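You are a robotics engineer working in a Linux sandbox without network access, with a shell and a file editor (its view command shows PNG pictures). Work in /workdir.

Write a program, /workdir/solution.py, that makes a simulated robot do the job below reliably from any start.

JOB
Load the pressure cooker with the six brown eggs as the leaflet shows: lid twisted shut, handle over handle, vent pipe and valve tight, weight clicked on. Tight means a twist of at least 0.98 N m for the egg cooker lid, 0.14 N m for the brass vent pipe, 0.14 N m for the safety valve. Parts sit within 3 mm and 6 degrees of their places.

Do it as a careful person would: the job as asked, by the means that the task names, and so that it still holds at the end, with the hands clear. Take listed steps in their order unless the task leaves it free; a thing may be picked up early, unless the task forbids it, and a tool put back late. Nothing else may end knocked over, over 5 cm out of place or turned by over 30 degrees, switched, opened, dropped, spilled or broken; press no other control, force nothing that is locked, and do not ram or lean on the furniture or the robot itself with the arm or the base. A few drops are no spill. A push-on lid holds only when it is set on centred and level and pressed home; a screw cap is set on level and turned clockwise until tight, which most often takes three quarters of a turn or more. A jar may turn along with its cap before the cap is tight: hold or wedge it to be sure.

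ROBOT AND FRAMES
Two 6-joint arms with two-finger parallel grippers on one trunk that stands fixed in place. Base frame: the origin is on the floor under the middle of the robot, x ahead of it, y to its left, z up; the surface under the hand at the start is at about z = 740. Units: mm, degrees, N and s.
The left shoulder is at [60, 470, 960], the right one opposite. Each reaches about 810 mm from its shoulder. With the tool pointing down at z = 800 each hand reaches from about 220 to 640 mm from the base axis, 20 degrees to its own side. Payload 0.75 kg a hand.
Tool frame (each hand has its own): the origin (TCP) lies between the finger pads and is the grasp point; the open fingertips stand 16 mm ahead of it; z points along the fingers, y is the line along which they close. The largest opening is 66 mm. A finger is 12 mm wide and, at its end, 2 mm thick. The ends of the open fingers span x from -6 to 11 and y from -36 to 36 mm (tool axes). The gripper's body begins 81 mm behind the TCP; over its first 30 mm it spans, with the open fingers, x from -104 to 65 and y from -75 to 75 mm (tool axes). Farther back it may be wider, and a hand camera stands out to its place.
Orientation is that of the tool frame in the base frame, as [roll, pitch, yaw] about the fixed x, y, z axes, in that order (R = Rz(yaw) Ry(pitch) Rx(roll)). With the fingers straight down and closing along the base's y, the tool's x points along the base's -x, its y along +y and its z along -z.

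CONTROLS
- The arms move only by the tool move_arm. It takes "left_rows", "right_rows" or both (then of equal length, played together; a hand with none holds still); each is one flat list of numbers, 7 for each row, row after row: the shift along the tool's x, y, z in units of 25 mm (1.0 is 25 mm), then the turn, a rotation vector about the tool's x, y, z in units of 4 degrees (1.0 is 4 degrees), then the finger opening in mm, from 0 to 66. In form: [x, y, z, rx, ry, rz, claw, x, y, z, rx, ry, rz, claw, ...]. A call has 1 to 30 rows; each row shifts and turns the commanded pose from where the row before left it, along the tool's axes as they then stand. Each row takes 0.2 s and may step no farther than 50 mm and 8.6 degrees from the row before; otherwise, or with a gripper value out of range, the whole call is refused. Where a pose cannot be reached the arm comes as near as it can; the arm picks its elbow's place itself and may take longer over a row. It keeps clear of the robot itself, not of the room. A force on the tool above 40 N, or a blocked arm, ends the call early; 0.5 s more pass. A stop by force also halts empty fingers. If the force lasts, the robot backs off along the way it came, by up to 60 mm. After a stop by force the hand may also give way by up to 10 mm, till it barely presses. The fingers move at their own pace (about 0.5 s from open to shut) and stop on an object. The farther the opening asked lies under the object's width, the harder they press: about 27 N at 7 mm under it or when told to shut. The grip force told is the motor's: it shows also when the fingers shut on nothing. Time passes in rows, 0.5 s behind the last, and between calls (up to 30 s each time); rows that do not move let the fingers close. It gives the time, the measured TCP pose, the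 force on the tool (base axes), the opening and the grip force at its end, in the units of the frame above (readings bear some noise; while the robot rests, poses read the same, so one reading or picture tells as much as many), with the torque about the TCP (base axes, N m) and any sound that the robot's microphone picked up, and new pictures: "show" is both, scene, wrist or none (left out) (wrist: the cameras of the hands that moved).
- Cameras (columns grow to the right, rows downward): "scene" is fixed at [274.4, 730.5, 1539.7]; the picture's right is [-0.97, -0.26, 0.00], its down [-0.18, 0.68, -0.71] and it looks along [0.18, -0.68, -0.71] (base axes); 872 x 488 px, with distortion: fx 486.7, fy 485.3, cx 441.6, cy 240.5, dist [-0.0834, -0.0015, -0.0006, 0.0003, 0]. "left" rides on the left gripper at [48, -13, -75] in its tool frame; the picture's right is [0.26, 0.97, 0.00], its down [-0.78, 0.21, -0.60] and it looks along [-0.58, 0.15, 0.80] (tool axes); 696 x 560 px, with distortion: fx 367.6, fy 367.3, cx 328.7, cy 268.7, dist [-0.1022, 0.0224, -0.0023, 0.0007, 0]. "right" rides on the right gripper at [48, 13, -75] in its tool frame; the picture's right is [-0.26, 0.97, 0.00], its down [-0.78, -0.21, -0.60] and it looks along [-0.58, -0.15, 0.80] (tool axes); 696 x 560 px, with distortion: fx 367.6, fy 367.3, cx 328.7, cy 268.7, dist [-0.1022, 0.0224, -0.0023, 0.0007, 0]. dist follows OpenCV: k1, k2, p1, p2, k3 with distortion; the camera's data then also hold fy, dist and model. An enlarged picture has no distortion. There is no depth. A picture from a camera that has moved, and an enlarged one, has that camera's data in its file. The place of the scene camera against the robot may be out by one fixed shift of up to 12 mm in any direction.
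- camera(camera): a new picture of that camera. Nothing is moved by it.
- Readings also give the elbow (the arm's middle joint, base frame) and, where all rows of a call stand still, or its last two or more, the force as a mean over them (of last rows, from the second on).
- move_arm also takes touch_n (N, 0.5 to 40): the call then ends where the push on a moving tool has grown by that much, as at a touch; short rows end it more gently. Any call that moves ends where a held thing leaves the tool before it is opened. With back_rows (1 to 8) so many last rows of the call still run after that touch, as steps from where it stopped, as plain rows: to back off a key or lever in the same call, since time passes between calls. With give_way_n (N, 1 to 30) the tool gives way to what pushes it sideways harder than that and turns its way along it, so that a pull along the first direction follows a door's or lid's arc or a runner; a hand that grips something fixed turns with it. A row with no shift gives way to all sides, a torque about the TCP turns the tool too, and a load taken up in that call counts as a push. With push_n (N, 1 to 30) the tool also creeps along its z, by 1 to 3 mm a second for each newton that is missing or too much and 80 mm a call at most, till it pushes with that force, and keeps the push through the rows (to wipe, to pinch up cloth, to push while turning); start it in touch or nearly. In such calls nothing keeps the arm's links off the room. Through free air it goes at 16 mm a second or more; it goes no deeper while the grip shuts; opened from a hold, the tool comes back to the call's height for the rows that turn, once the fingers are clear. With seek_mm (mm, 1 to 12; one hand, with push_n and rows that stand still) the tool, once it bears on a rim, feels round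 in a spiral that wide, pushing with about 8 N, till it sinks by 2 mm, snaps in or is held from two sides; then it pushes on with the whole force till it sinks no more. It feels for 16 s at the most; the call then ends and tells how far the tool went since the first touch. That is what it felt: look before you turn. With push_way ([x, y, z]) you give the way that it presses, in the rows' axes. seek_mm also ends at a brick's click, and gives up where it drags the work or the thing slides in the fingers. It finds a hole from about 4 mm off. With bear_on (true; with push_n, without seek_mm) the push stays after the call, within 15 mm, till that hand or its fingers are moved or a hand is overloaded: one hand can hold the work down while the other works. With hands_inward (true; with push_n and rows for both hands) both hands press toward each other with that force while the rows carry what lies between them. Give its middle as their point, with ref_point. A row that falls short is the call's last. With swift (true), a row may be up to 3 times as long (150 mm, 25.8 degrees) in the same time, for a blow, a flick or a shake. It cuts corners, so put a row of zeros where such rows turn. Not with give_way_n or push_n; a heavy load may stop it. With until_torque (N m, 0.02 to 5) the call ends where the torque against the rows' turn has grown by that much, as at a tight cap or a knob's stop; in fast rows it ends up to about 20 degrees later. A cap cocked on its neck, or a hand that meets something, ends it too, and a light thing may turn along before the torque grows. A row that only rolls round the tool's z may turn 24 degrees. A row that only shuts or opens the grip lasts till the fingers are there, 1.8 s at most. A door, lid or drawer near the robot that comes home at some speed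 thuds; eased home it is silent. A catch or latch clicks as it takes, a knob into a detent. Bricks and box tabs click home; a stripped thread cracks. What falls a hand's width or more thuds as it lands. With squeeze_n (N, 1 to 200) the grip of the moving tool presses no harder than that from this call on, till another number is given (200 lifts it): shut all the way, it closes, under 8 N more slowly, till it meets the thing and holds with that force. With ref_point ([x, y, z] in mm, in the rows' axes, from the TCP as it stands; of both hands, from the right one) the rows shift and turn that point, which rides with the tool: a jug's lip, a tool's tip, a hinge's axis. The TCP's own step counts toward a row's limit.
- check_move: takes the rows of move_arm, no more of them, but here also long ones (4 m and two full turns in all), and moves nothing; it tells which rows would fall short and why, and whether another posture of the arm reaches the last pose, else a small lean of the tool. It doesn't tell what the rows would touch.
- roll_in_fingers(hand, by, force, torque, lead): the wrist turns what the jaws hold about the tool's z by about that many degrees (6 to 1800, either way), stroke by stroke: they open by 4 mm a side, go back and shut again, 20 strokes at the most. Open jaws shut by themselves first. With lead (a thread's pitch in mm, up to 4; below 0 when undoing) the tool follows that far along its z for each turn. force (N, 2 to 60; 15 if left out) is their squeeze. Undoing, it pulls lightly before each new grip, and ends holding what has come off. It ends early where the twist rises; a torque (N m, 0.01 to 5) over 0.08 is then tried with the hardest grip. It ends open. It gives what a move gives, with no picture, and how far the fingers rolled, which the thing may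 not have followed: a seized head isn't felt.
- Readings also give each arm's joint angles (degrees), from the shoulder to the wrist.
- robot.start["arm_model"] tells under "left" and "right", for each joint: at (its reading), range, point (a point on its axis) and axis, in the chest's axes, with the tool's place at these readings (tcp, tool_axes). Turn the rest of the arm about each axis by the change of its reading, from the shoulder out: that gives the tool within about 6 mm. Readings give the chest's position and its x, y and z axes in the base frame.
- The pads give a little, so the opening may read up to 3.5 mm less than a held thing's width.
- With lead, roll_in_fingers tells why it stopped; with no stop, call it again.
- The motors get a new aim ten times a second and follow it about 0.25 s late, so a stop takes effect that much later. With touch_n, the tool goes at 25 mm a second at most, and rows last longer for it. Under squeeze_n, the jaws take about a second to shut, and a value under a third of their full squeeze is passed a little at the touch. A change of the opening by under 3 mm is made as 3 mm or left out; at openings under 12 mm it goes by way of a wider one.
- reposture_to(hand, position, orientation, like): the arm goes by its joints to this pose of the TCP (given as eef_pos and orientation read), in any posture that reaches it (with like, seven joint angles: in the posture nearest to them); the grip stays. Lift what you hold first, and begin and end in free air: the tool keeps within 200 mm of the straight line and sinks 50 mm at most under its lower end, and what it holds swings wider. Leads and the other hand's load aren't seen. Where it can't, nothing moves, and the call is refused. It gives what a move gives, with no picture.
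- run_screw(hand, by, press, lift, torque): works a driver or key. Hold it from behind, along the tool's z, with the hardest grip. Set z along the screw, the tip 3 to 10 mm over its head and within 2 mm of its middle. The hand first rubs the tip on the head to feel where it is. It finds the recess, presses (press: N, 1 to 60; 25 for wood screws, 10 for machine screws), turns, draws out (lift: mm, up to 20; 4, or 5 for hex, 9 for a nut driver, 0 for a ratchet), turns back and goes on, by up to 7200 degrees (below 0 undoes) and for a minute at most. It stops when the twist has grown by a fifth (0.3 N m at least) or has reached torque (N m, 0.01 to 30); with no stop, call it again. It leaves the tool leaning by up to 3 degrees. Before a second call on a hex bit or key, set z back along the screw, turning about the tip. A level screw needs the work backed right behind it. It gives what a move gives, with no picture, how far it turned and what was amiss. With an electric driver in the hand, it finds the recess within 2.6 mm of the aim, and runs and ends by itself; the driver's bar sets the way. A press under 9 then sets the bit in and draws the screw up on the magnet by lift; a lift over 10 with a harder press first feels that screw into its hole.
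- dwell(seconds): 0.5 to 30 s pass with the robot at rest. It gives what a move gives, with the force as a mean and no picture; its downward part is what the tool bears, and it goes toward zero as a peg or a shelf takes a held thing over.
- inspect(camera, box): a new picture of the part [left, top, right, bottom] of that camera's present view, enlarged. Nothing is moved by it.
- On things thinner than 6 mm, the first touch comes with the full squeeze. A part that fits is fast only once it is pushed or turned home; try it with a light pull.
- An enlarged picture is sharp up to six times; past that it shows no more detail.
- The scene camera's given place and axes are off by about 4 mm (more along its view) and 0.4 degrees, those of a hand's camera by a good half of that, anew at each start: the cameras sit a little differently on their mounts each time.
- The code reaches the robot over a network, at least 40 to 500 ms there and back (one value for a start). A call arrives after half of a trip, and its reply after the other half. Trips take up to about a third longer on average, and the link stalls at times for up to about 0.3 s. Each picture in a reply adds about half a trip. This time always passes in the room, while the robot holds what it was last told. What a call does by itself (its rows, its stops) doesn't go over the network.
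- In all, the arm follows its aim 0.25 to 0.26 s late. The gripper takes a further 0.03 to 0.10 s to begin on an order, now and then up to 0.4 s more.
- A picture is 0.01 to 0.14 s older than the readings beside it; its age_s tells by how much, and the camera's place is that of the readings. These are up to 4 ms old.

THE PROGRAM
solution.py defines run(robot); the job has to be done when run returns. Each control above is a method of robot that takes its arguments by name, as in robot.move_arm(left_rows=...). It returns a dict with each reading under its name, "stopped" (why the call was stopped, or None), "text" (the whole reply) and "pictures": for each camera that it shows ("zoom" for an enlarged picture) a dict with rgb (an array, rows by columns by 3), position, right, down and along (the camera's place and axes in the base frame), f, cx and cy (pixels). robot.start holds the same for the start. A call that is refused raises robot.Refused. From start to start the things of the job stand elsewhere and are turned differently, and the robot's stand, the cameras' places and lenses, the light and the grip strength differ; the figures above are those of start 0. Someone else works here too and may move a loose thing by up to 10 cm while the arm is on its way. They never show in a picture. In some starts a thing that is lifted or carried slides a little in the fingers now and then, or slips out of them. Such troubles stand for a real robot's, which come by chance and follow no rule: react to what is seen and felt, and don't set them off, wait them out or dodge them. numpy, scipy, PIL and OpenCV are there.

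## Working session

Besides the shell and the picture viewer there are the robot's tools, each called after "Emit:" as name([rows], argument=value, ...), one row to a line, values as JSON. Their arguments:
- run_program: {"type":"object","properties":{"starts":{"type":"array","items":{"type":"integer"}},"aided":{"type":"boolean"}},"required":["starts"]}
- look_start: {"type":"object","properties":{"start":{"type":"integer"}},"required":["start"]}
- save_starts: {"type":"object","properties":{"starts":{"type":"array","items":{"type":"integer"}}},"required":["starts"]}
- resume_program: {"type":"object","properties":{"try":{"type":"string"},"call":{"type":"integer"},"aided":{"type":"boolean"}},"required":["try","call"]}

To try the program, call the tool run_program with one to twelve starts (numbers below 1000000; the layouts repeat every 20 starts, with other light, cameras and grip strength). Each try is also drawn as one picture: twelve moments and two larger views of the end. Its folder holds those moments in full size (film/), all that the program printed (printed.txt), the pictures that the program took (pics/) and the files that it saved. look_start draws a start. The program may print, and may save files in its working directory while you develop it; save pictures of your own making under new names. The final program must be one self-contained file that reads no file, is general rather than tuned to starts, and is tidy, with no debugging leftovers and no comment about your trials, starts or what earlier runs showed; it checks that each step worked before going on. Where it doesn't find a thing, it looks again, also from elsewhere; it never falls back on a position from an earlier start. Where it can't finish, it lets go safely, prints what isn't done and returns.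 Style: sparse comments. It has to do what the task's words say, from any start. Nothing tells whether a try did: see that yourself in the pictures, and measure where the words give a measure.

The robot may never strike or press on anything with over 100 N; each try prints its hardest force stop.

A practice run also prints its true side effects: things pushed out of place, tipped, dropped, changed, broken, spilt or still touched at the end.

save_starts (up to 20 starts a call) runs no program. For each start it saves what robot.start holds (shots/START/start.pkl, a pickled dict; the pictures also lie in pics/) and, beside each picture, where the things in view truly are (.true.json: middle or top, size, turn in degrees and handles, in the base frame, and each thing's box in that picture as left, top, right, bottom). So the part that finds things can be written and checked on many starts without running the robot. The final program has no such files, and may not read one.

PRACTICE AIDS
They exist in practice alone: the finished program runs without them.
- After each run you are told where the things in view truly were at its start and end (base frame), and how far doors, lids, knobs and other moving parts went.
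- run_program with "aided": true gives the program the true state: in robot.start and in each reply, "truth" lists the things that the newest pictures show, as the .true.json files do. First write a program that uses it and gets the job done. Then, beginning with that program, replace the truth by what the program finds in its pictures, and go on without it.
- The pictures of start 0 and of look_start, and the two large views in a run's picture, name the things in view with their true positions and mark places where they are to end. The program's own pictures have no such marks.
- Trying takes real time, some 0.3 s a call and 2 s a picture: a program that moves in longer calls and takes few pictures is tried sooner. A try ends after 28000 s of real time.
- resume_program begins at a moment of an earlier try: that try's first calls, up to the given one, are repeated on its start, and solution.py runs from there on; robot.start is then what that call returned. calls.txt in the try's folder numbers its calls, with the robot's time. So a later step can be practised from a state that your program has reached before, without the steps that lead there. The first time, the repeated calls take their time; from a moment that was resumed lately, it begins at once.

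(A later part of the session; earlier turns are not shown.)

```bash
cd /workdir; ls; wc -l src/*.py
```

```text
__pycache__
a.txt
b.txt
ba.pkl
ba.py
ba2.pkl
ba2.py
build.py
core.py
core_old.py
crop.py
crop2.py
dbg.py
dev.py
droptest.py
e1.py
e2.py
ed.py
faketest.py
fallback047.py
final.py
fing.pkl
fing.py
fm.py
geo.py
jl.py
jt.py
lidx.py
mont.py
n1.pkl
n1a.pkl
n2.pkl
n2a.pkl
old_sol031.py
pics
res.sh
runs
s1.pkl
s2.pkl
shapefit.py
shots
solution.py
src
src_ctx11
src_ctx5
src_ctx7a
src_ctx8
src_ctx9
st.pkl
start0
t1.py
t10.py
t11.py
t12.py
t13.py
t14.py
t15.py
t16.py
t17.py
t18.py
t19.py
t2.py
t20.py
t21.py
t22.py
t23.py
t24.py
t25.py
t26.npy
t26.py
t27.py
t28.pkl
t28.py
t29.py
t3.py
t30.py
t31.py
t32.py
t33.py
t4.py
t5.py
t6.py
t7.py
t8.py
t9.py
whole.py
  125 src/a_base.py
  154 src/b_shapes.py
   86 src/c_picture.py
  352 src/d_world.py
  332 src/e_arm.py
  370 src/f_cell.py
  502 src/g_job.py
    4 src/z_run.py
 1925 total
```

```bash
cd /workdir; cat src/a_base.py src/b_shapes.py src/c_picture.py
```

```text
"""Load the pressure cooker: rack, six eggs, lid, vent pipe, safety valve, weight.

The hand cameras fit edge models of the parts. One Kalman filter holds the parts'
poses together with the arms' joint offsets and camera mounts. Units: mm, degrees.
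"""
from collections import namedtuple
from contextlib import suppress
from functools import partial
from itertools import product

import cv2
import numpy as np
from scipy.spatial import ConvexHull
from scipy.spatial.transform import Rotation

UP = np.array([0.0, 0.0, 1.0])
BOARD = 752.0
STEEP = 36.0
RED, YELLOW, BLACK = (1, -1, 0), (0, 1, -1), (-1, 0, 0.5)


class Trouble(Exception):
    """A step could not be finished."""


class Mishap(Trouble):
    """Something went wrong that another attempt may put right."""


# ---------------------------------------------------------------- geometry

def rot(vector):
    return cv2.Rodrigues(np.radians(np.asarray(vector, float)))[0]


def frame(place=(0, 0, 0), axes=np.eye(3)):
    pose = np.eye(4)
    pose[:3, :3], pose[:3, 3] = axes, place
    return pose


def flat(place, yaw=0.0):
    return frame(place, rot(yaw * UP))


def down(place, yaw, lean=0.0):
    """Tool pointing down with its -x along yaw; lean swings the tip towards yaw."""
    return frame(place, rot(yaw * UP) @ rot([0, 180 - lean, 0]))


def moved(pose, shift):
    return frame(pose[:3, 3] + shift, pose[:3, :3])


def nudged(pose, twist):
    return frame(pose[:3, 3] + twist[:3], rot(twist[3:]) @ pose[:3, :3])


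def turned(pose, centre, vector):
    return frame(centre, rot(vector)) @ moved(pose, -np.asarray(centre))


def between(start, end):
    turn = Rotation.from_matrix(end[:3, :3] @ start[:3, :3].T).as_rotvec(degrees=True)
    return np.r_[end[:3, 3] - start[:3, 3], turn]


def apply(pose, points):
    return np.asarray(points, float) @ pose[:3, :3].T + pose[:3, 3]


def lever(offset):
    """Refers a twist to a point that lies `offset` farther on."""
    matrix = np.eye(6)
    matrix[:3, 3:] = np.radians(np.cross(np.eye(3), offset)).T
    return matrix


def both(axes):
    return np.kron(np.eye(2), axes)


def heading(angle):
    return np.array([np.cos(np.radians(angle)), np.sin(np.radians(angle)), 0.0])


def bearing(vector):
    return np.degrees(np.arctan2(vector[1], vector[0]))


def wrap(angle, period=360):
    return (angle + period / 2) % period - period / 2


def tilt(pose):
    return np.degrees(np.arccos(min(1.0, abs(pose[2, 2]))))


def slant(pose):
    """Like tilt, but 180 for what is upside down."""
    return tilt(pose) if pose[2, 2] > 0 else 180 - tilt(pose)


def standoff(pose, back):
    """Where the tool stops on its way to `pose`: over it, or behind it if it leans far."""
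    return moved(pose, back * (-pose[:3, 2] if tilt(pose) > STEEP else UP))


def grid(half, step):
    line = np.arange(-(half // step), half // step + 1) * step
    return np.stack([*np.meshgrid(line, line), np.zeros((len(line),) * 2)], -1).reshape(-1, 3)


def span(vector):
    return float(np.hypot(vector[0], vector[1]))


def within_table(place):
    return 260 < place[0] < 740 and abs(place[1]) < 560


inverse = np.linalg.inv
norm = np.linalg.norm


# ---------------------------------------------------------------- shapes

class Solid:
    """Convex piece of a part; `centred` pieces look the same at every yaw."""

    def __init__(self, points, centred=False, drawn=True):
        self.points, self.centred, self.drawn = points, centred, drawn
        hull = ConvexHull(points)
        self.faces = hull.equations
        self.planes = self.faces[np.unique(self.faces.round(3), axis=0, return_index=True)[1]]
        face, corner = np.nonzero(hull.neighbors > np.arange(len(self.faces))[:, None])
        self.sides = face, hull.neighbors[face, corner]
        self.ends = [points[hull.simplices[face, (corner + k) % 3]] for k in (1, 2)]
        self.sharp = (self.faces[face, :3] * self.faces[self.sides[1], :3]).sum(1) < 0.55
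        self.middle = (points.min(0) + points.max(0)) / 2
        self.radius = norm(points - self.middle, axis=1).max()

    def edges(self, eye):
        front = self.faces[:, :3] @ eye + self.faces[:, 3] > 0
        one, other = front[self.sides[0]], front[self.sides[1]]
        shown = ((one != other) | (self.sharp & one)) & self.drawn
        return self.ends[0][shown], self.ends[1][shown]

    def hides(self, eye, points):
        rays = points - eye
        near = norm(np.cross(rays, self.middle - eye), axis=1) < self.radius * norm(rays, axis=1)
        rate = rays[near] @ self.planes[:, :3].T + 1e-12
        cross = -(self.planes[:, :3] @ eye + self.planes[:, 3] + 0.25) / rate
        near[near] = (np.where(rate < 0, cross, 0).max(1, initial=0)
                      < np.where(rate > 0, cross, 1).min(1, initial=1))
        return near

    def distance(self, points):
        apart = norm(points - self.middle, axis=1) - self.radius
        near = apart < 30
        apart[near] = (points[near] @ self.planes[:, :3].T + self.planes[:, 3]).max(1, initial=-np.inf)
        return apart


class Vessel(Solid):
    """A piece of the pot, whose inside shows through the mouth."""

    def hides(self, eye, points):
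        mouth = points + (eye - points) * ((POT_TOP + 0.1 - points[:, 2]) / (eye[2] - points[:, 2]))[:, None]
        inside = np.maximum(norm(mouth[:, :2], axis=1), norm(points[:, :2], axis=1)) < POT_MOUTH + 0.1
        return super().hides(eye, points) & ~(inside & (eye[2] > POT_TOP))

    def distance(self, points):
        return np.maximum(super().distance(points), POT_MOUTH - norm(points[:, :2], axis=1))


class Wire:
    """An edge that hides nothing, such as the lip of a hole."""

    def __init__(self, points, centred=False, closed=True):
        self.centred = centred
        self.ends = (points, np.roll(points, -1, 0)) if closed else (points[:-1], points[1:])

    def edges(self, eye):
        return self.ends


def lathe(profile, sides=40, at=(0, 0, 0)):
    ring = np.array([heading(a) for a in np.arange(sides) * 360 / sides])
    return np.vstack([r * ring + z * UP + at for r, z in profile])


def bar(x0, x1, half_width, z0, z1, fillet=3.5):
    middle = np.array([x0 + x1, 0, z0 + z1]) / 2
    half = np.array([(x1 - x0) / 2, half_width, (z1 - z0) / 2]) - fillet
    octant = np.array([heading(a) * np.cos(b) + UP * np.sin(b)
                       for a in (0, 30, 60, 90) for b in np.radians([0, 30, 60])] + [UP])
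    return np.vstack([middle + np.array([x, y, z]) * (half + fillet * octant)
                      for x in (1, -1) for y in (1, -1) for z in (1, -1)])


POT_TOP, POT_MOUTH = 100.0, 93.0
FLOOR, PLATE, HOLE_RING, KNOB_TOP = 4.0, 18.0, 58.0, 90.0
LID_SEAT, BOSS_TOP, STUD, PIPE_TOP, STAND_TOP = 90.0, 37.7, 8.0, 34.0, 12.0
CENTRE_BOSS, VALVE_BOSS = np.array([[0, 0, BOSS_TOP], [-58.5, 0, BOSS_TOP]])
EGG_RISE = np.linspace(-1.45, 1.45, 21)

# Origins lie on each part's axis: at the foot, but at the egg's middle and under
# the collars of pipe and valve. Handles point along x.
POT = [Vessel(lathe([(101.7, POT_TOP), (101.7, 97)], 96), True),
       Wire(lathe([(POT_MOUTH, POT_TOP + 0.3)], 96), True),
       Vessel(lathe([(94.4, 98), (94.4, 5), (93, 1.5), (90, 0)], 96), True),
       Solid(bar(95, 224, 14, 66.8, 82.8)), Solid(bar(-127.2, -93, 29.1, 68.7, 82.8))]
RACK = [Solid(lathe([(88, PLATE), (88, PLATE - 2)], 96), True),
        Solid(lathe([(8.7, KNOB_TOP), (10.2, 89.3), (10.8, 87.7), (10.8, 73)]), True),
        Solid(lathe([(4, PLATE), (4, 73)], 12), True, drawn=False),
        Solid(lathe([(82, 0), (82, 1)], 24), True, drawn=False),
        *[Wire(lathe([(16.7, PLATE + 0.1)], at=HOLE_RING * heading(a))) for a in range(0, 360, 60)]]
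LID = [Solid(lathe([(107.2, 0), (107.2, 12.7), (90, 21), (60, 27.5), (30, 30)], 96), True),
       Solid(lathe([(11, 28), (11, BOSS_TOP)]), True), Wire(lathe([(5.1, BOSS_TOP + 0.1)]), True),
       Solid(lathe([(12, -13.5), (12, 0)], at=VALVE_BOSS)), Wire(lathe([(5.9, 0.1)], at=VALVE_BOSS)),
       Solid(bar(49, 137, 13.4, 29.5, 52.8)), Solid(bar(108, 225, 14.2, 14, 36))]
EGG = [Solid(lathe(zip(21.5 * np.cos(EGG_RISE) * (1 - 0.08 * np.sin(EGG_RISE)), 28 * np.sin(EGG_RISE)), 32), True)]
PIPE = [Solid(lathe([(11.65, 0), (11.65, 12)]), True), Solid(lathe([(4, -STUD), (4, 0)], 24), True),
        Solid(lathe([(4.15, 12), (4.15, 29.5), (2.9, PIPE_TOP)], 24), True)]
VALVE = [Solid(lathe([(13.6, 0), (13.6, 14)], 6)), Solid(lathe([(5, -STUD), (5, 0)], 24), True),
         Solid(lathe([(4.1, 14), (4.1, 16)], 24), True)]
WEIGHT = [Solid(lathe([(14, 0), (14, 23)]), True), Solid(lathe([(14, 23), (14, 27.8), (9, 36)]), True),
          Wire(lathe([(4.7, -0.1)]), True)]
STAND = [Solid(lathe([(13.5, -STAND_TOP), (13.5, 0)]), True), Wire(lathe([(5.5, 0.1)]), True)]
WAYS_UP = [rot(yaw * UP) @ rot([0, angle, 0]) for angle in range(0, 181, 15)
           for yaw in np.linspace(0, 360, max(1, round(26 * np.sin(np.radians(angle)))), False)]

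# One finger, with y counted outwards from the opening: its outline as the hand's
# camera sees it, and the pieces that block the view.
FINGER_EDGES = np.array([[(13.3, 13.1, -8.9), (8.2, 2.5, 16.2)], [(6.9, 0.2, 17.5), (-0.8, 0, 17.1)],
                         [(-2.6, 0.25, 14.6), (-19.2, 4.75, -32.5)]])
FINGER_BULK = [np.array([(7.9, 0, 17.6), (7.9, 1.9, 17.6), (-1.7, 0, 17.1), (-32, 8, -68), (-30, 80, -68),
                         (19, 6, -45), (14.5, 16, -15)]),
               np.array([(x, y, z) for x, z in ((14, -22), (18, -28), (19, -40), (-20, -55), (0, -22))
                         for y in (7, 42)], float)]


def on_finger(points, side, gap):
    return (points + [0, gap / 2, 0]) * [1, side, 1]


def hand_points(gap):
    """Points that outline the gripper, for keeping it clear of things."""
    finger = np.array([(x, y, 17.6 - back) for back in range(0, 96, 6)
                       for x in np.linspace(max(-1.7 - 0.35 * back, -27), min(7.9 + 0.24 * back, 24), 3)
                       for y in (0.1 * back, min(2.6 + 0.42 * back, 32))])
    rail = [(x, y, z) for x in (-25, 25) for y in range(-75, 76, 25) for z in (-81, -111)]
    cameras = [(x, y, z) for x in (-104, -78, -52, 45, 65) for y in (-28, 0, 28) for z in (-78, -111)]
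    wrist = lathe([(45, z) for z in range(-130, -251, -30)], 8)
    return np.vstack([on_finger(finger, 1, gap), on_finger(finger, -1, gap), rail, cameras, wrist])


def outline(shape, eye, spacing):
    """The edges seen from `eye`: points, tangents, which of them are centred, and the angle between them."""
    ends = [piece.edges(eye) for piece in shape]
    owner = np.concatenate([np.full(len(a), k) for k, (a, _) in enumerate(ends)])
    start, end = (np.vstack(e) for e in zip(*ends))
    along, rays = end - start, (start + end) / 2 - eye
    lengths = norm(np.cross(along, rays), axis=1) / (rays ** 2).sum(1) + 1e-12
    total = np.r_[0, np.cumsum(lengths)]
    spacing = min(spacing, total[-1] / 90)
    marks = np.arange(0, total[-1], spacing)
    edge = np.minimum(np.searchsorted(total, marks, 'right') - 1, len(lengths) - 1)
    points = start[edge] + along[edge] * ((marks - total[edge]) / lengths[edge])[:, None]
    shown = np.ones(len(points), bool)
    for k, piece in enumerate(shape):
        if isinstance(piece, Solid):
            shown &= ~piece.hides(eye, points) | (owner[edge] == k)
    edge = edge[shown]
    centred = np.array([piece.centred for piece in shape])[owner[edge]]
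    return points[shown], along[edge] / norm(along[edge], axis=1)[:, None], centred, spacing


# ---------------------------------------------------------------- pictures

class Picture:
    """An undistorted hand-camera picture with its edges. Points are in camera axes."""

    PAD, BINS = 50, 12

    def __init__(self, data):
        height, width = data['rgb'].shape[:2]
        lens = np.array([[data['f'], 0, data['cx']], [0, data.get('fy', data['f']), data['cy']], [0, 0, 1]])
        self.focal, self.centre = data['f'], lens[:2, 2] + self.PAD
        self.size = np.array([width, height]) + 2 * self.PAD
        ideal = np.array([[self.focal, 0, self.centre[0]], [0, self.focal, self.centre[1]], [0, 0, 1]])
        u, v = cv2.initUndistortRectifyMap(lens, np.array(data.get('dist', np.zeros(5)), float), None,
                                           ideal, tuple(self.size), cv2.CV_32FC1)
        self.rgb = cv2.remap(np.ascontiguousarray(data['rgb'], np.uint8), u, v, cv2.INTER_CUBIC,
                             borderMode=cv2.BORDER_REPLICATE)
        self.open = (u > 3) & (v > 3) & (u < width - 4) & (v < height - 4)
        self.open[[0, -1]] = self.open[:, [0, -1]] = False

        smooth = cv2.GaussianBlur(self.rgb.astype(np.float32), (0, 0), 0.8)
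        self.tone = 100 * np.log(smooth + 0.3 * smooth[self.open].mean())
        soft = cv2.GaussianBlur(self.tone, (0, 0), 0.7)
        dx, dy = cv2.Sobel(soft, -1, 1, 0) / 8, cv2.Sobel(soft, -1, 0, 1) / 8
        xx, yy, xy = (dx * dx).sum(2), (dy * dy).sum(2), (dx * dy).sum(2)
        strength = np.sqrt((xx + yy + np.hypot(xx - yy, 2 * xy)) / 2)
        angle = np.arctan2(2 * xy, xx - yy) / 2
        self.faint = max(1.3, 2.2 * np.percentile(strength[self.open], 35))
        slopes = [(40 * strength * part(angle)).astype(np.int16) for part in (np.cos, np.sin)]
        edges = cv2.Canny(*slopes, 40 * self.faint, 70 * self.faint, L2gradient=True) > 0
        self.apart = np.array([
            cv2.distanceTransform(np.uint8(~edges | (np.abs(wrap(np.degrees(angle) - k * 180 / self.BINS, 180)) > 17)),
                                  cv2.DIST_L2, 3) for k in range(self.BINS)])

    def block(self, points):
        blocked = cv2.fillConvexPoly(np.zeros(self.open.shape, np.uint8),
                                     cv2.convexHull(self.pixels(points).astype(np.int32)), 1)
        self.open &= cv2.dilate(blocked, np.ones((9, 9), np.uint8)) == 0

    def pixels(self, points):
        return np.clip(points[..., :2] / np.maximum(points[..., 2:], 1) * self.focal + self.centre, -4000, 4000)

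    def cells(self, pixels):
        column, row = np.moveaxis(np.clip(np.rint(pixels).astype(int), 0, self.size - 1), -1, 0)
        return row, column

    def shows(self, points):
        return self.open[self.cells(self.pixels(points))] & (points[..., 2] > 15)

    def normals(self, points, tangents):
        along = self.pixels(points + 0.1 * tangents) - self.pixels(points)
        return along[:, ::-1] * [1, -1] / (norm(along, axis=1)[:, None] + 1e-9)

    def closeness(self, points, normals, reach):
        """1 on an edge that runs the same way, 0 from `reach` pixels off, nan where unseen."""
        bins = np.rint(np.arctan2(normals[:, 1], normals[:, 0]) / np.pi * self.BINS).astype(int) % self.BINS
        cells = self.cells(self.pixels(points))
        return np.where(self.open[cells], np.maximum(0, 1 - self.apart[(bins, *cells)] / reach), np.nan)

    def offsets(self, points, normals, reach):
        """Distance along each normal to the likeliest edge, nan where there is none."""
        steps = np.arange(-reach - 1, reach + 1.1, 0.5)
        line = self.pixels(points)[:, None] + normals[:, None] * steps[:, None]
        aside = normals[:, None, ::-1] * [1, -1]
        profile = sum(cv2.remap(self.tone, (line + k * aside).astype(np.float32), None, cv2.INTER_LINEAR)
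                      for k in (-1.5, 0, 1.5)) / 3
        slope = norm(profile[:, 2:] - profile[:, :-2], axis=2)
        before, here, after, steps = slope[:, :-2], slope[:, 1:-1], slope[:, 2:], steps[2:-2]
        merit = ((here >= before) & (here > after) & (here > self.faint)) * np.minimum(here, 6 * self.faint)
        merit = merit * np.exp(-(steps / reach) ** 2)
        best = np.arange(len(points)), merit.argmax(1)
        bend = np.minimum(before[best] - 2 * here[best] + after[best], -1e-6)
        return np.where(merit[best] > 0, steps[best[1]] + (before[best] - after[best]) / bend / 4, np.nan)

    def patches(self, tint, angle):
        """Rays to the patches about `angle` wide that stand out in a colour, the clearest first."""
        size, mask = angle * self.focal, np.float32(self.open)
        level = self.tone @ np.float32(tint) * mask
        inner, outer = (cv2.GaussianBlur(level, (0, 0), s) / (cv2.GaussianBlur(mask, (0, 0), s) + 1e-3)
                        for s in (size / 4, size))
        contrast = (inner - outer) * mask
        row, column = np.nonzero((contrast == cv2.dilate(contrast, np.ones((int(2 * size),) * 2))) & (contrast > 5))
        self.contrast = np.sort(contrast[row, column])[::-1]  # dev
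        order = np.argsort(-contrast[row, column])
        return np.c_[(np.c_[column, row] - self.centre) / self.focal, np.ones(len(row))][order]
```

```bash
cd /workdir; cat src/d_world.py
```

```text
# ---------------------------------------------------------------- the estimate

class Fit(namedtuple('Fit', 'share surprise count whole state cover')):
    """Share of the visible edge points that match, share of the thing in view, and the estimate it gives."""

    def merit(self):
        return self.share - self.surprise / 150


class Thing:
    """A part with its estimated pose: in the base frame, or relative to the hand or part that holds it."""

    def __init__(self, world, name, shape, rest=0.0, period=0, tint=None, width=0.0, squeeze=200, heft=0.3):
        self.world, self.name, self.shape, self.rest = world, name, shape, rest
        self.period, self.tint, self.width, self.squeeze, self.heft = period, tint, width, squeeze, heft
        self.home, self.stand = None, None
        self.slot = world.add(np.ones(6))
        self.base, self.holder, self.shown, self.watched = None, None, True, True
        self.solids = [piece for piece in shape if isinstance(piece, Solid)]
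        self.radius = self.solids[0].radius if self.solids else 60.0
        world.things.append(self)

    def put(self, pose, shift, turn, rise=0.4, lean=0.2, holder=None):
        self.base, self.holder = inverse(holder.pose) @ pose if holder else pose, holder
        self.world.reset(self.slot, [shift, shift, rise, lean, lean, turn])

    def disturb(self, scale=1.0):
        """Allows for the thing, and what it rests on, having moved a little."""
        if self.carried:
            self.world.loosen(self.slot, scale * np.array([3, 1, 5, 3, 6, 3]))
        elif self.holder:
            self.world.loosen(self.slot, scale * np.array([1, 1, 1, 0.5, 0.5, 4]))
            self.holder.disturb(scale)
        else:
            self.world.loosen(self.slot, scale * np.array([4, 4, 0, 0, 0, 3]))

    @property
    def carried(self):
        return isinstance(self.holder, Arm)

    @property
    def fallen(self):
        return bool(self.tint) and not self.holder and slant(self.pose) > (10 if self.footed else 30)

    @property
    def footed(self):
        return self.shape is not EGG

    @property
    def burden(self):
        return self.heft + sum(other.heft for other in self.world.things if other.holder is self)

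    @property
    def waist(self):
        return self.solids[0].middle + 1.5 * UP

    @property
    def local(self):
        return nudged(self.base, self.world.state[self.slot])

    @property
    def pose(self):
        return self.holder.pose @ self.local if self.holder else self.local

    @property
    def place(self):
        return self.pose[:3, 3]

    @property
    def yaw(self):
        return bearing(self.pose[:3, 0])

    def linked(self):
        """The pose, and how it depends on the filter's state."""
        link = np.zeros((6, len(self.world.state)))
        link[:, self.slot] = np.eye(6)
        if not self.holder:
            return self.local, link
        hand, hand_link = self.holder.linked()
        pose = hand @ self.local
        return pose, both(hand[:3, :3]) @ link + lever(pose[:3, 3] - hand[:3, 3]) @ hand_link

    def heights(self):
        heights = apply(self.pose, np.vstack([solid.points for solid in self.solids]))[:, 2]
        return heights.min(), heights.max()

    def distance(self, points):
        points = apply(inverse(self.pose), points)
        return np.min([solid.distance(points) for solid in self.solids], axis=0)


class World:
    """Kalman filter over the arms' errors and the things' poses, fed by edge fits."""

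    SPACING = 7

    def __init__(self):
        self.state, self.cover, self.things, self.arms = np.zeros(0), np.zeros((0, 0)), [], []
        self.scatter, self.dice = self.add(np.ones(6)), np.random.default_rng(0)

    def add(self, deviations):
        slot = slice(len(self.state), len(self.state) + 6)
        self.state, self.cover = np.pad(self.state, (0, 6)), np.pad(self.cover, (0, 6))
        self.reset(slot, deviations)
        return slot

    def reset(self, slot, deviations, keep=0.0):
        self.state[slot] *= keep
        self.cover[slot] *= keep
        self.cover[:, slot] *= keep
        self.loosen(slot, np.sqrt(1 - keep ** 2) * np.array(deviations, float))

    def loosen(self, slot, deviations):
        self.cover[slot, slot] += np.diag(np.array(deviations, float) ** 2)

    def pin(self, thing, place):
        """Takes it as measured that the thing sits level at `place` on its holder."""
        rows = slice(thing.slot.start, thing.slot.stop - 1)
        gain = self.cover[:, rows] @ inverse(self.cover[rows, rows] + np.diag([0.5, 0.5, 0.3, 0.1, 0.1]) ** 2)
        self.state = self.state + gain @ between(thing.local, flat(place, bearing(thing.local[:3, 0])))[:5]
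        self.cover = self.cover - gain @ self.cover[rows]

    def present(self):
        return [thing for thing in self.things if thing.base is not None and thing.shown]

    def relative(self, arm, thing):
        """Pose of the thing in the camera, and how its twist depends on the state."""
        (hand, hand_link), (pose, link), seat = arm.linked(), thing.linked(), arm.camera_seat()
        link = both(hand[:3, :3].T) @ (link - lever(pose[:3, 3] - hand[:3, 3]) @ hand_link)
        in_hand = inverse(hand) @ pose
        link[:, arm.seat] = -lever(in_hand[:3, 3] - seat[:3, 3])
        link = both(seat[:3, :3].T) @ link
        link[:, self.scatter] = np.eye(6)
        return nudged(inverse(seat) @ in_hand, self.state[self.scatter]), link

    def edges(self, arm, thing, picture):
        """The thing's edge points in its own axes: tangents, which of them show, which tell its yaw, weight."""
        eye, pose = arm.camera[:3, 3], thing.pose
        points, tangents, centred, spacing = outline(thing.shape, apply(inverse(pose), eye), self.SPACING / picture.focal)
        shown = np.ones(len(points), bool)
        for other in self.present():
            if other is not thing:
                back = inverse(other.pose)
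                there, eye_there = apply(back @ pose, points), apply(back, eye)
                for solid in other.solids:
                    shown &= ~solid.hides(eye_there, there)
        return points, tangents, shown, ~centred, spacing * picture.focal / self.SPACING

    def fit(self, arm, thing, picture, start=0.0):
        """Fits the thing's edges, beginning the twist `start` away from the estimate, which stays as it is."""
        self.reset(self.scatter, np.zeros(6))
        ray = self.relative(arm, thing)[0][:3, 3]
        self.loosen(self.scatter, [0.15 + norm(ray) / 1500] * 3 + [0.25] * 3)
        self.cover[:3, :3] += np.outer(ray, ray) * (0.002 + 0.3 * norm(ray) / picture.focal / thing.radius) ** 2
        prior, result = self.state.copy(), Fit(0.0, 0.0, 0, 0.0, None, None)
        self.state[self.scatter] = start
        for step, reach in enumerate((6, 4, 3, 2, 2)):
            pose, link = self.relative(arm, thing)
            if step % 2 == 0:
                points, tangents, free, telling, weight = self.edges(arm, thing, picture)
            seen = apply(pose, points)
            shown = free & picture.shows(seen)
            if shown.sum() < 20:
                break
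            seen = seen[shown]
            normals = picture.normals(seen, tangents[shown] @ pose[:3, :3].T)
            offsets = picture.offsets(seen, normals, reach)
            weights = weight * np.nan_to_num(1 / (1 + (offsets / (0.4 + reach / 4)) ** 2) ** 2)
            slope = np.c_[normals, -(normals * seen[:, :2]).sum(1) / seen[:, 2]] * picture.focal / seen[:, 2:]
            slope = np.c_[slope, np.radians(np.cross(seen - pose[:3, 3], slope))]
            information = slope.T * weights @ slope
            pull = slope.T @ (weights * np.nan_to_num(offsets)) + information @ link @ (self.state - prior)
            spread = link @ self.cover @ link.T
            blend = inverse(np.eye(6) + information @ spread)
            gain = self.cover @ link.T @ blend
            self.state = prior + gain @ pull
        else:
            match = (np.abs(offsets) < 1.3) & (picture.closeness(seen, normals, 2.5) > 0)
            self.last = seen, match  # dev
            share, whole = match.sum() / (len(match) + 6), shown.mean()
            if thing.period:
                whole = min(whole, shown[telling].mean())
                share = min(share, (match[telling[shown]].sum() + 8) / (telling[shown].sum() + 8) + 0.1)
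            result = Fit(share, blend @ pull @ spread @ blend @ pull, len(match), whole, self.state,
                         self.cover - gain @ information @ link @ self.cover)
        self.state = prior
        return result

    def rate(self, view, thing, picture, pose, shifts, turns=(0,), any_yaw=False):
        """How well the outline lies on the picture's edges, for each turn and shift from `pose`."""
        points, tangents, keep, _ = outline(thing.shape, inverse(view @ pose)[:3, 3], 10 / picture.focal)
        if any_yaw and thing.radius > 50:
            keep |= keep.sum() < 25
            points, tangents = points[keep][::1 + keep.sum() // 120], tangents[keep][::1 + keep.sum() // 120]
        rates = []
        for angle in turns:
            seen_pose = view @ pose @ flat([0, 0, 0], angle)
            seen = apply(seen_pose, points)
            near = picture.closeness(seen + (shifts @ view[:3, :3].T)[:, None],
                                     picture.normals(seen, tangents @ seen_pose[:3, :3].T), 4.5)
            rates.append(self.score(near))
        return np.array(rates)

    @staticmethod
    def score(near):
        return np.nansum(near, 1) / (0.8 * np.isfinite(near).sum(1) + 0.2 * near.shape[1] + 3)

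    def guesses(self, arm, thing, picture, around, reach, turn, count):
        """Poses near `around` where the thing's outline lies best on the picture's edges."""
        view = inverse(arm.camera)
        rate = partial(self.rate, view, thing, picture)
        found, tile = [], min(reach, 45)
        for block in grid(reach + tile - 1, 2 * tile):
            pose = moved(around, block)
            seen = apply(view, pose[:3, 3])
            if reach > tile and not (within_table(pose[:3, 3]) and span(seen) < 1.4 * seen[2] and norm(seen) < 650):
                continue
            shifts = grid(tile, min(tile, 2.5 * norm(seen) / picture.focal))
            rates = rate(pose, shifts, any_yaw=turn > 4)[0]
            for _ in range(min(count, 6)):
                best = shifts[rates.argmax()]
                found.append((rates.max(), moved(pose, best)))
                rates[norm(shifts - best, axis=1) < 8] = 0
        found = sorted(found, key=lambda item: -item[0])[:2 * count]
        if thing.period and turn > 1:
            turn, fine = min(turn, thing.period / 2), np.arange(-10, 10.1, 1.25)
            fine, shifts = fine[np.abs(fine) <= turn], grid(2, 2)
            for k, (_, pose) in enumerate(found):
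                options = []
                for angle in np.arange(-((turn + 9) // 20), (turn + 9) // 20 + 1) * 20:
                    rates = rate(pose @ flat([0, 0, 0], angle), shifts, fine)
                    i, j = np.unravel_index(rates.argmax(), rates.shape)
                    options.append((rates.max(), moved(pose, shifts[j]) @ flat([0, 0, 0], angle + fine[i])))
                found[k] = max(options, key=lambda item: item[0])
        return [pose for merit, pose in sorted(found, key=lambda item: -item[0])[:count] if merit > 0.15]

    def accept(self, fit, trust=1.0):
        """Takes a fit in; `trust` is the chance that it is right."""
        change = fit.state - self.state
        cover = trust * fit.cover + (1 - trust) * (self.cover + trust * np.outer(change, change))
        self.state, self.cover = self.state + trust * change, (cover + cover.T) / 2

    def likely(self, arm, thing, picture):
        """Twists within the present doubt that lay the thing's outline well on the picture's edges."""
        self.reset(self.scatter, [0.4] * 3 + [0.3] * 3)
        pose, link = self.relative(arm, thing)
        points, tangents, free, _, _ = self.edges(arm, thing, picture)
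        points, tangents = ((part[free] @ pose[:3, :3].T)[::1 + free.sum() // 150] for part in (points, tangents))
        normals = picture.normals(points + pose[:3, 3], tangents)
        root = np.linalg.cholesky(link @ self.cover @ link.T)
        draws = np.zeros((1, 6))
        for spread, reach, keep in ((1.3, 7, 16), (0.45, 4.5, 8), (0.2, 3, 6), (0.08, 2, 4)):
            draws = draws[:, None] + spread * self.dice.normal(size=(len(draws), 1200 // len(draws), 6))
            twists = draws.reshape(-1, 6) @ root.T
            turns = Rotation.from_rotvec(twists[:, 3:], degrees=True).as_matrix()
            near = picture.closeness(points @ turns.swapaxes(1, 2) + (pose[:3, 3] + twists[:, :3])[:, None], normals, reach)
            rates = self.score(near).reshape(draws.shape[:2]) - (draws ** 2).sum(2) / 300
            if len(draws) > 1:
                best = np.arange(len(draws)), rates.argmax(1)
                draws, rates = draws[best], rates[best]
            draws = draws.reshape(-1, 6)[np.argsort(-rates.ravel())[:keep]]
        return draws @ root.T

    def best_fit(self, arm, thing, picture):
        """The best fit within the estimate's present doubt."""
        fit = self.fit(arm, thing, picture)
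        if fit.share > 0.85:
            return fit
        return max([fit] + [self.fit(arm, thing, picture, start) for start in self.likely(arm, thing, picture)],
                   key=Fit.merit)

    def track(self, arm, thing, picture, least=0.5):
        """Refines a thing that is about where it should be. Returns whether it was seen, None if hidden."""
        pose = inverse(arm.camera) @ thing.pose
        if not (pose[2, 3] > 0 and norm(pose[:3, 3]) < 350 + 3 * thing.radius):
            return None
        points, _, free, _, _ = self.edges(arm, thing, picture)
        if (free & picture.shows(apply(pose, points))).sum() < 24:
            return None
        fit = self.best_fit(arm, thing, picture)
        if fit.merit() < 0.72 and thing.shown and (thing.holder is arm or not thing.carried):
            cover = self.cover.copy()
            thing.disturb()
            wider = self.best_fit(arm, thing, picture)
            if wider.share > 0.72 and wider.surprise > 20:
                self.loosen(arm.offset, np.full(6, 0.7))
                wider = self.best_fit(arm, thing, picture)
            self.cover = cover
            if wider.count >= 30 + thing.radius / 2 and wider.merit() > max(0.62, fit.merit() + 0.16):
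                fit = wider
        seen = fit.share >= least and fit.surprise < 30
        self.report('track', arm, thing, picture, fit, seen)  # dev
        if seen:
            self.accept(fit, min(1, (fit.share - 0.38) / 0.27))
        return seen

    def search(self, arm, things, picture, around, reach, least=0.6):
        """Looks for things of one kind that stand on the board near `around`. Returns those found."""
        things, found = list(things), []
        around = flat([*around[:2], BOARD + things[0].rest])
        for pose in self.guesses(arm, things[0], picture, around, reach, 180, 2 + 3 * len(things)):
            thing = things[len(found)]
            if any(span(other.place - pose[:3, 3]) < 0.75 * (other.radius + thing.radius)
                   for other in self.present() if other not in [*things[len(found):], thing.stand] and not other.holder):
                continue
            before = thing.base, thing.holder, self.state.copy(), self.cover.copy()
            thing.put(pose, 50, 20)
            fit = self.fit(arm, thing, picture)
            seen = fit.share >= least and fit.surprise < 30 and fit.whole > 0.5
            self.report('search', arm, thing, picture, fit, seen)  # dev
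            if seen:
                self.accept(fit)
                found.append(thing)
                if len(found) == len(things):
                    break
            else:
                thing.base, thing.holder, self.state, self.cover = before
        return found

    def tumbled(self, arm, thing, picture, spot, least):
        """Looks for a small thing that lies any way up with its middle near `spot`."""
        view, before = inverse(arm.camera), (thing.base, thing.holder, self.state.copy(), self.cover.copy())
        shifts, rated, fitted = grid(thing.radius, 3 * norm(apply(view, spot)) / picture.focal), [], []
        for axes in [axes for axes in WAYS_UP if thing.footed or axes[2, 2] > -0.4]:
            for turn in range(0, thing.period or 1, 20):
                pose = frame(spot, axes) @ flat(-thing.solids[0].middle, turn)
                rates = self.rate(view, thing, picture, pose, shifts)[0]
                rated.append((rates.max(), moved(pose, shifts[rates.argmax()])))
        for _, pose in sorted(rated, key=lambda item: -item[0])[:12]:
            for _ in range(2):
                thing.put(pose, 20, 15, 7, 15)
                fit = self.fit(arm, thing, picture)
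                pose = nudged(pose, fit.state[thing.slot]) if fit.count else pose
            fitted.append((fit.merit() * min(1, fit.whole / 0.7), pose))
        merit, pose = max(fitted, key=lambda item: item[0])
        self.fitted = fitted  # dev
        if slant(pose) < 10 and thing.footed:
            thing.put(flat(pose[:3, 3], bearing(pose[:3, 0])), 20, 15, 7, 1.5)
        else:
            thing.put(pose, 20, 15, 7, 15)
        fit = self.fit(arm, thing, picture)
        seen = merit > least and fit.share > 0.5 and all(
            norm(other.place - thing.place) > 30 for other in self.present()
            if other is not thing and other.shape is thing.shape)
        self.report('tumbled', arm, thing, picture, fit, seen)  # dev
        if seen:
            self.accept(fit)
        else:
            thing.base, thing.holder, self.state, self.cover = before
        return seen
```

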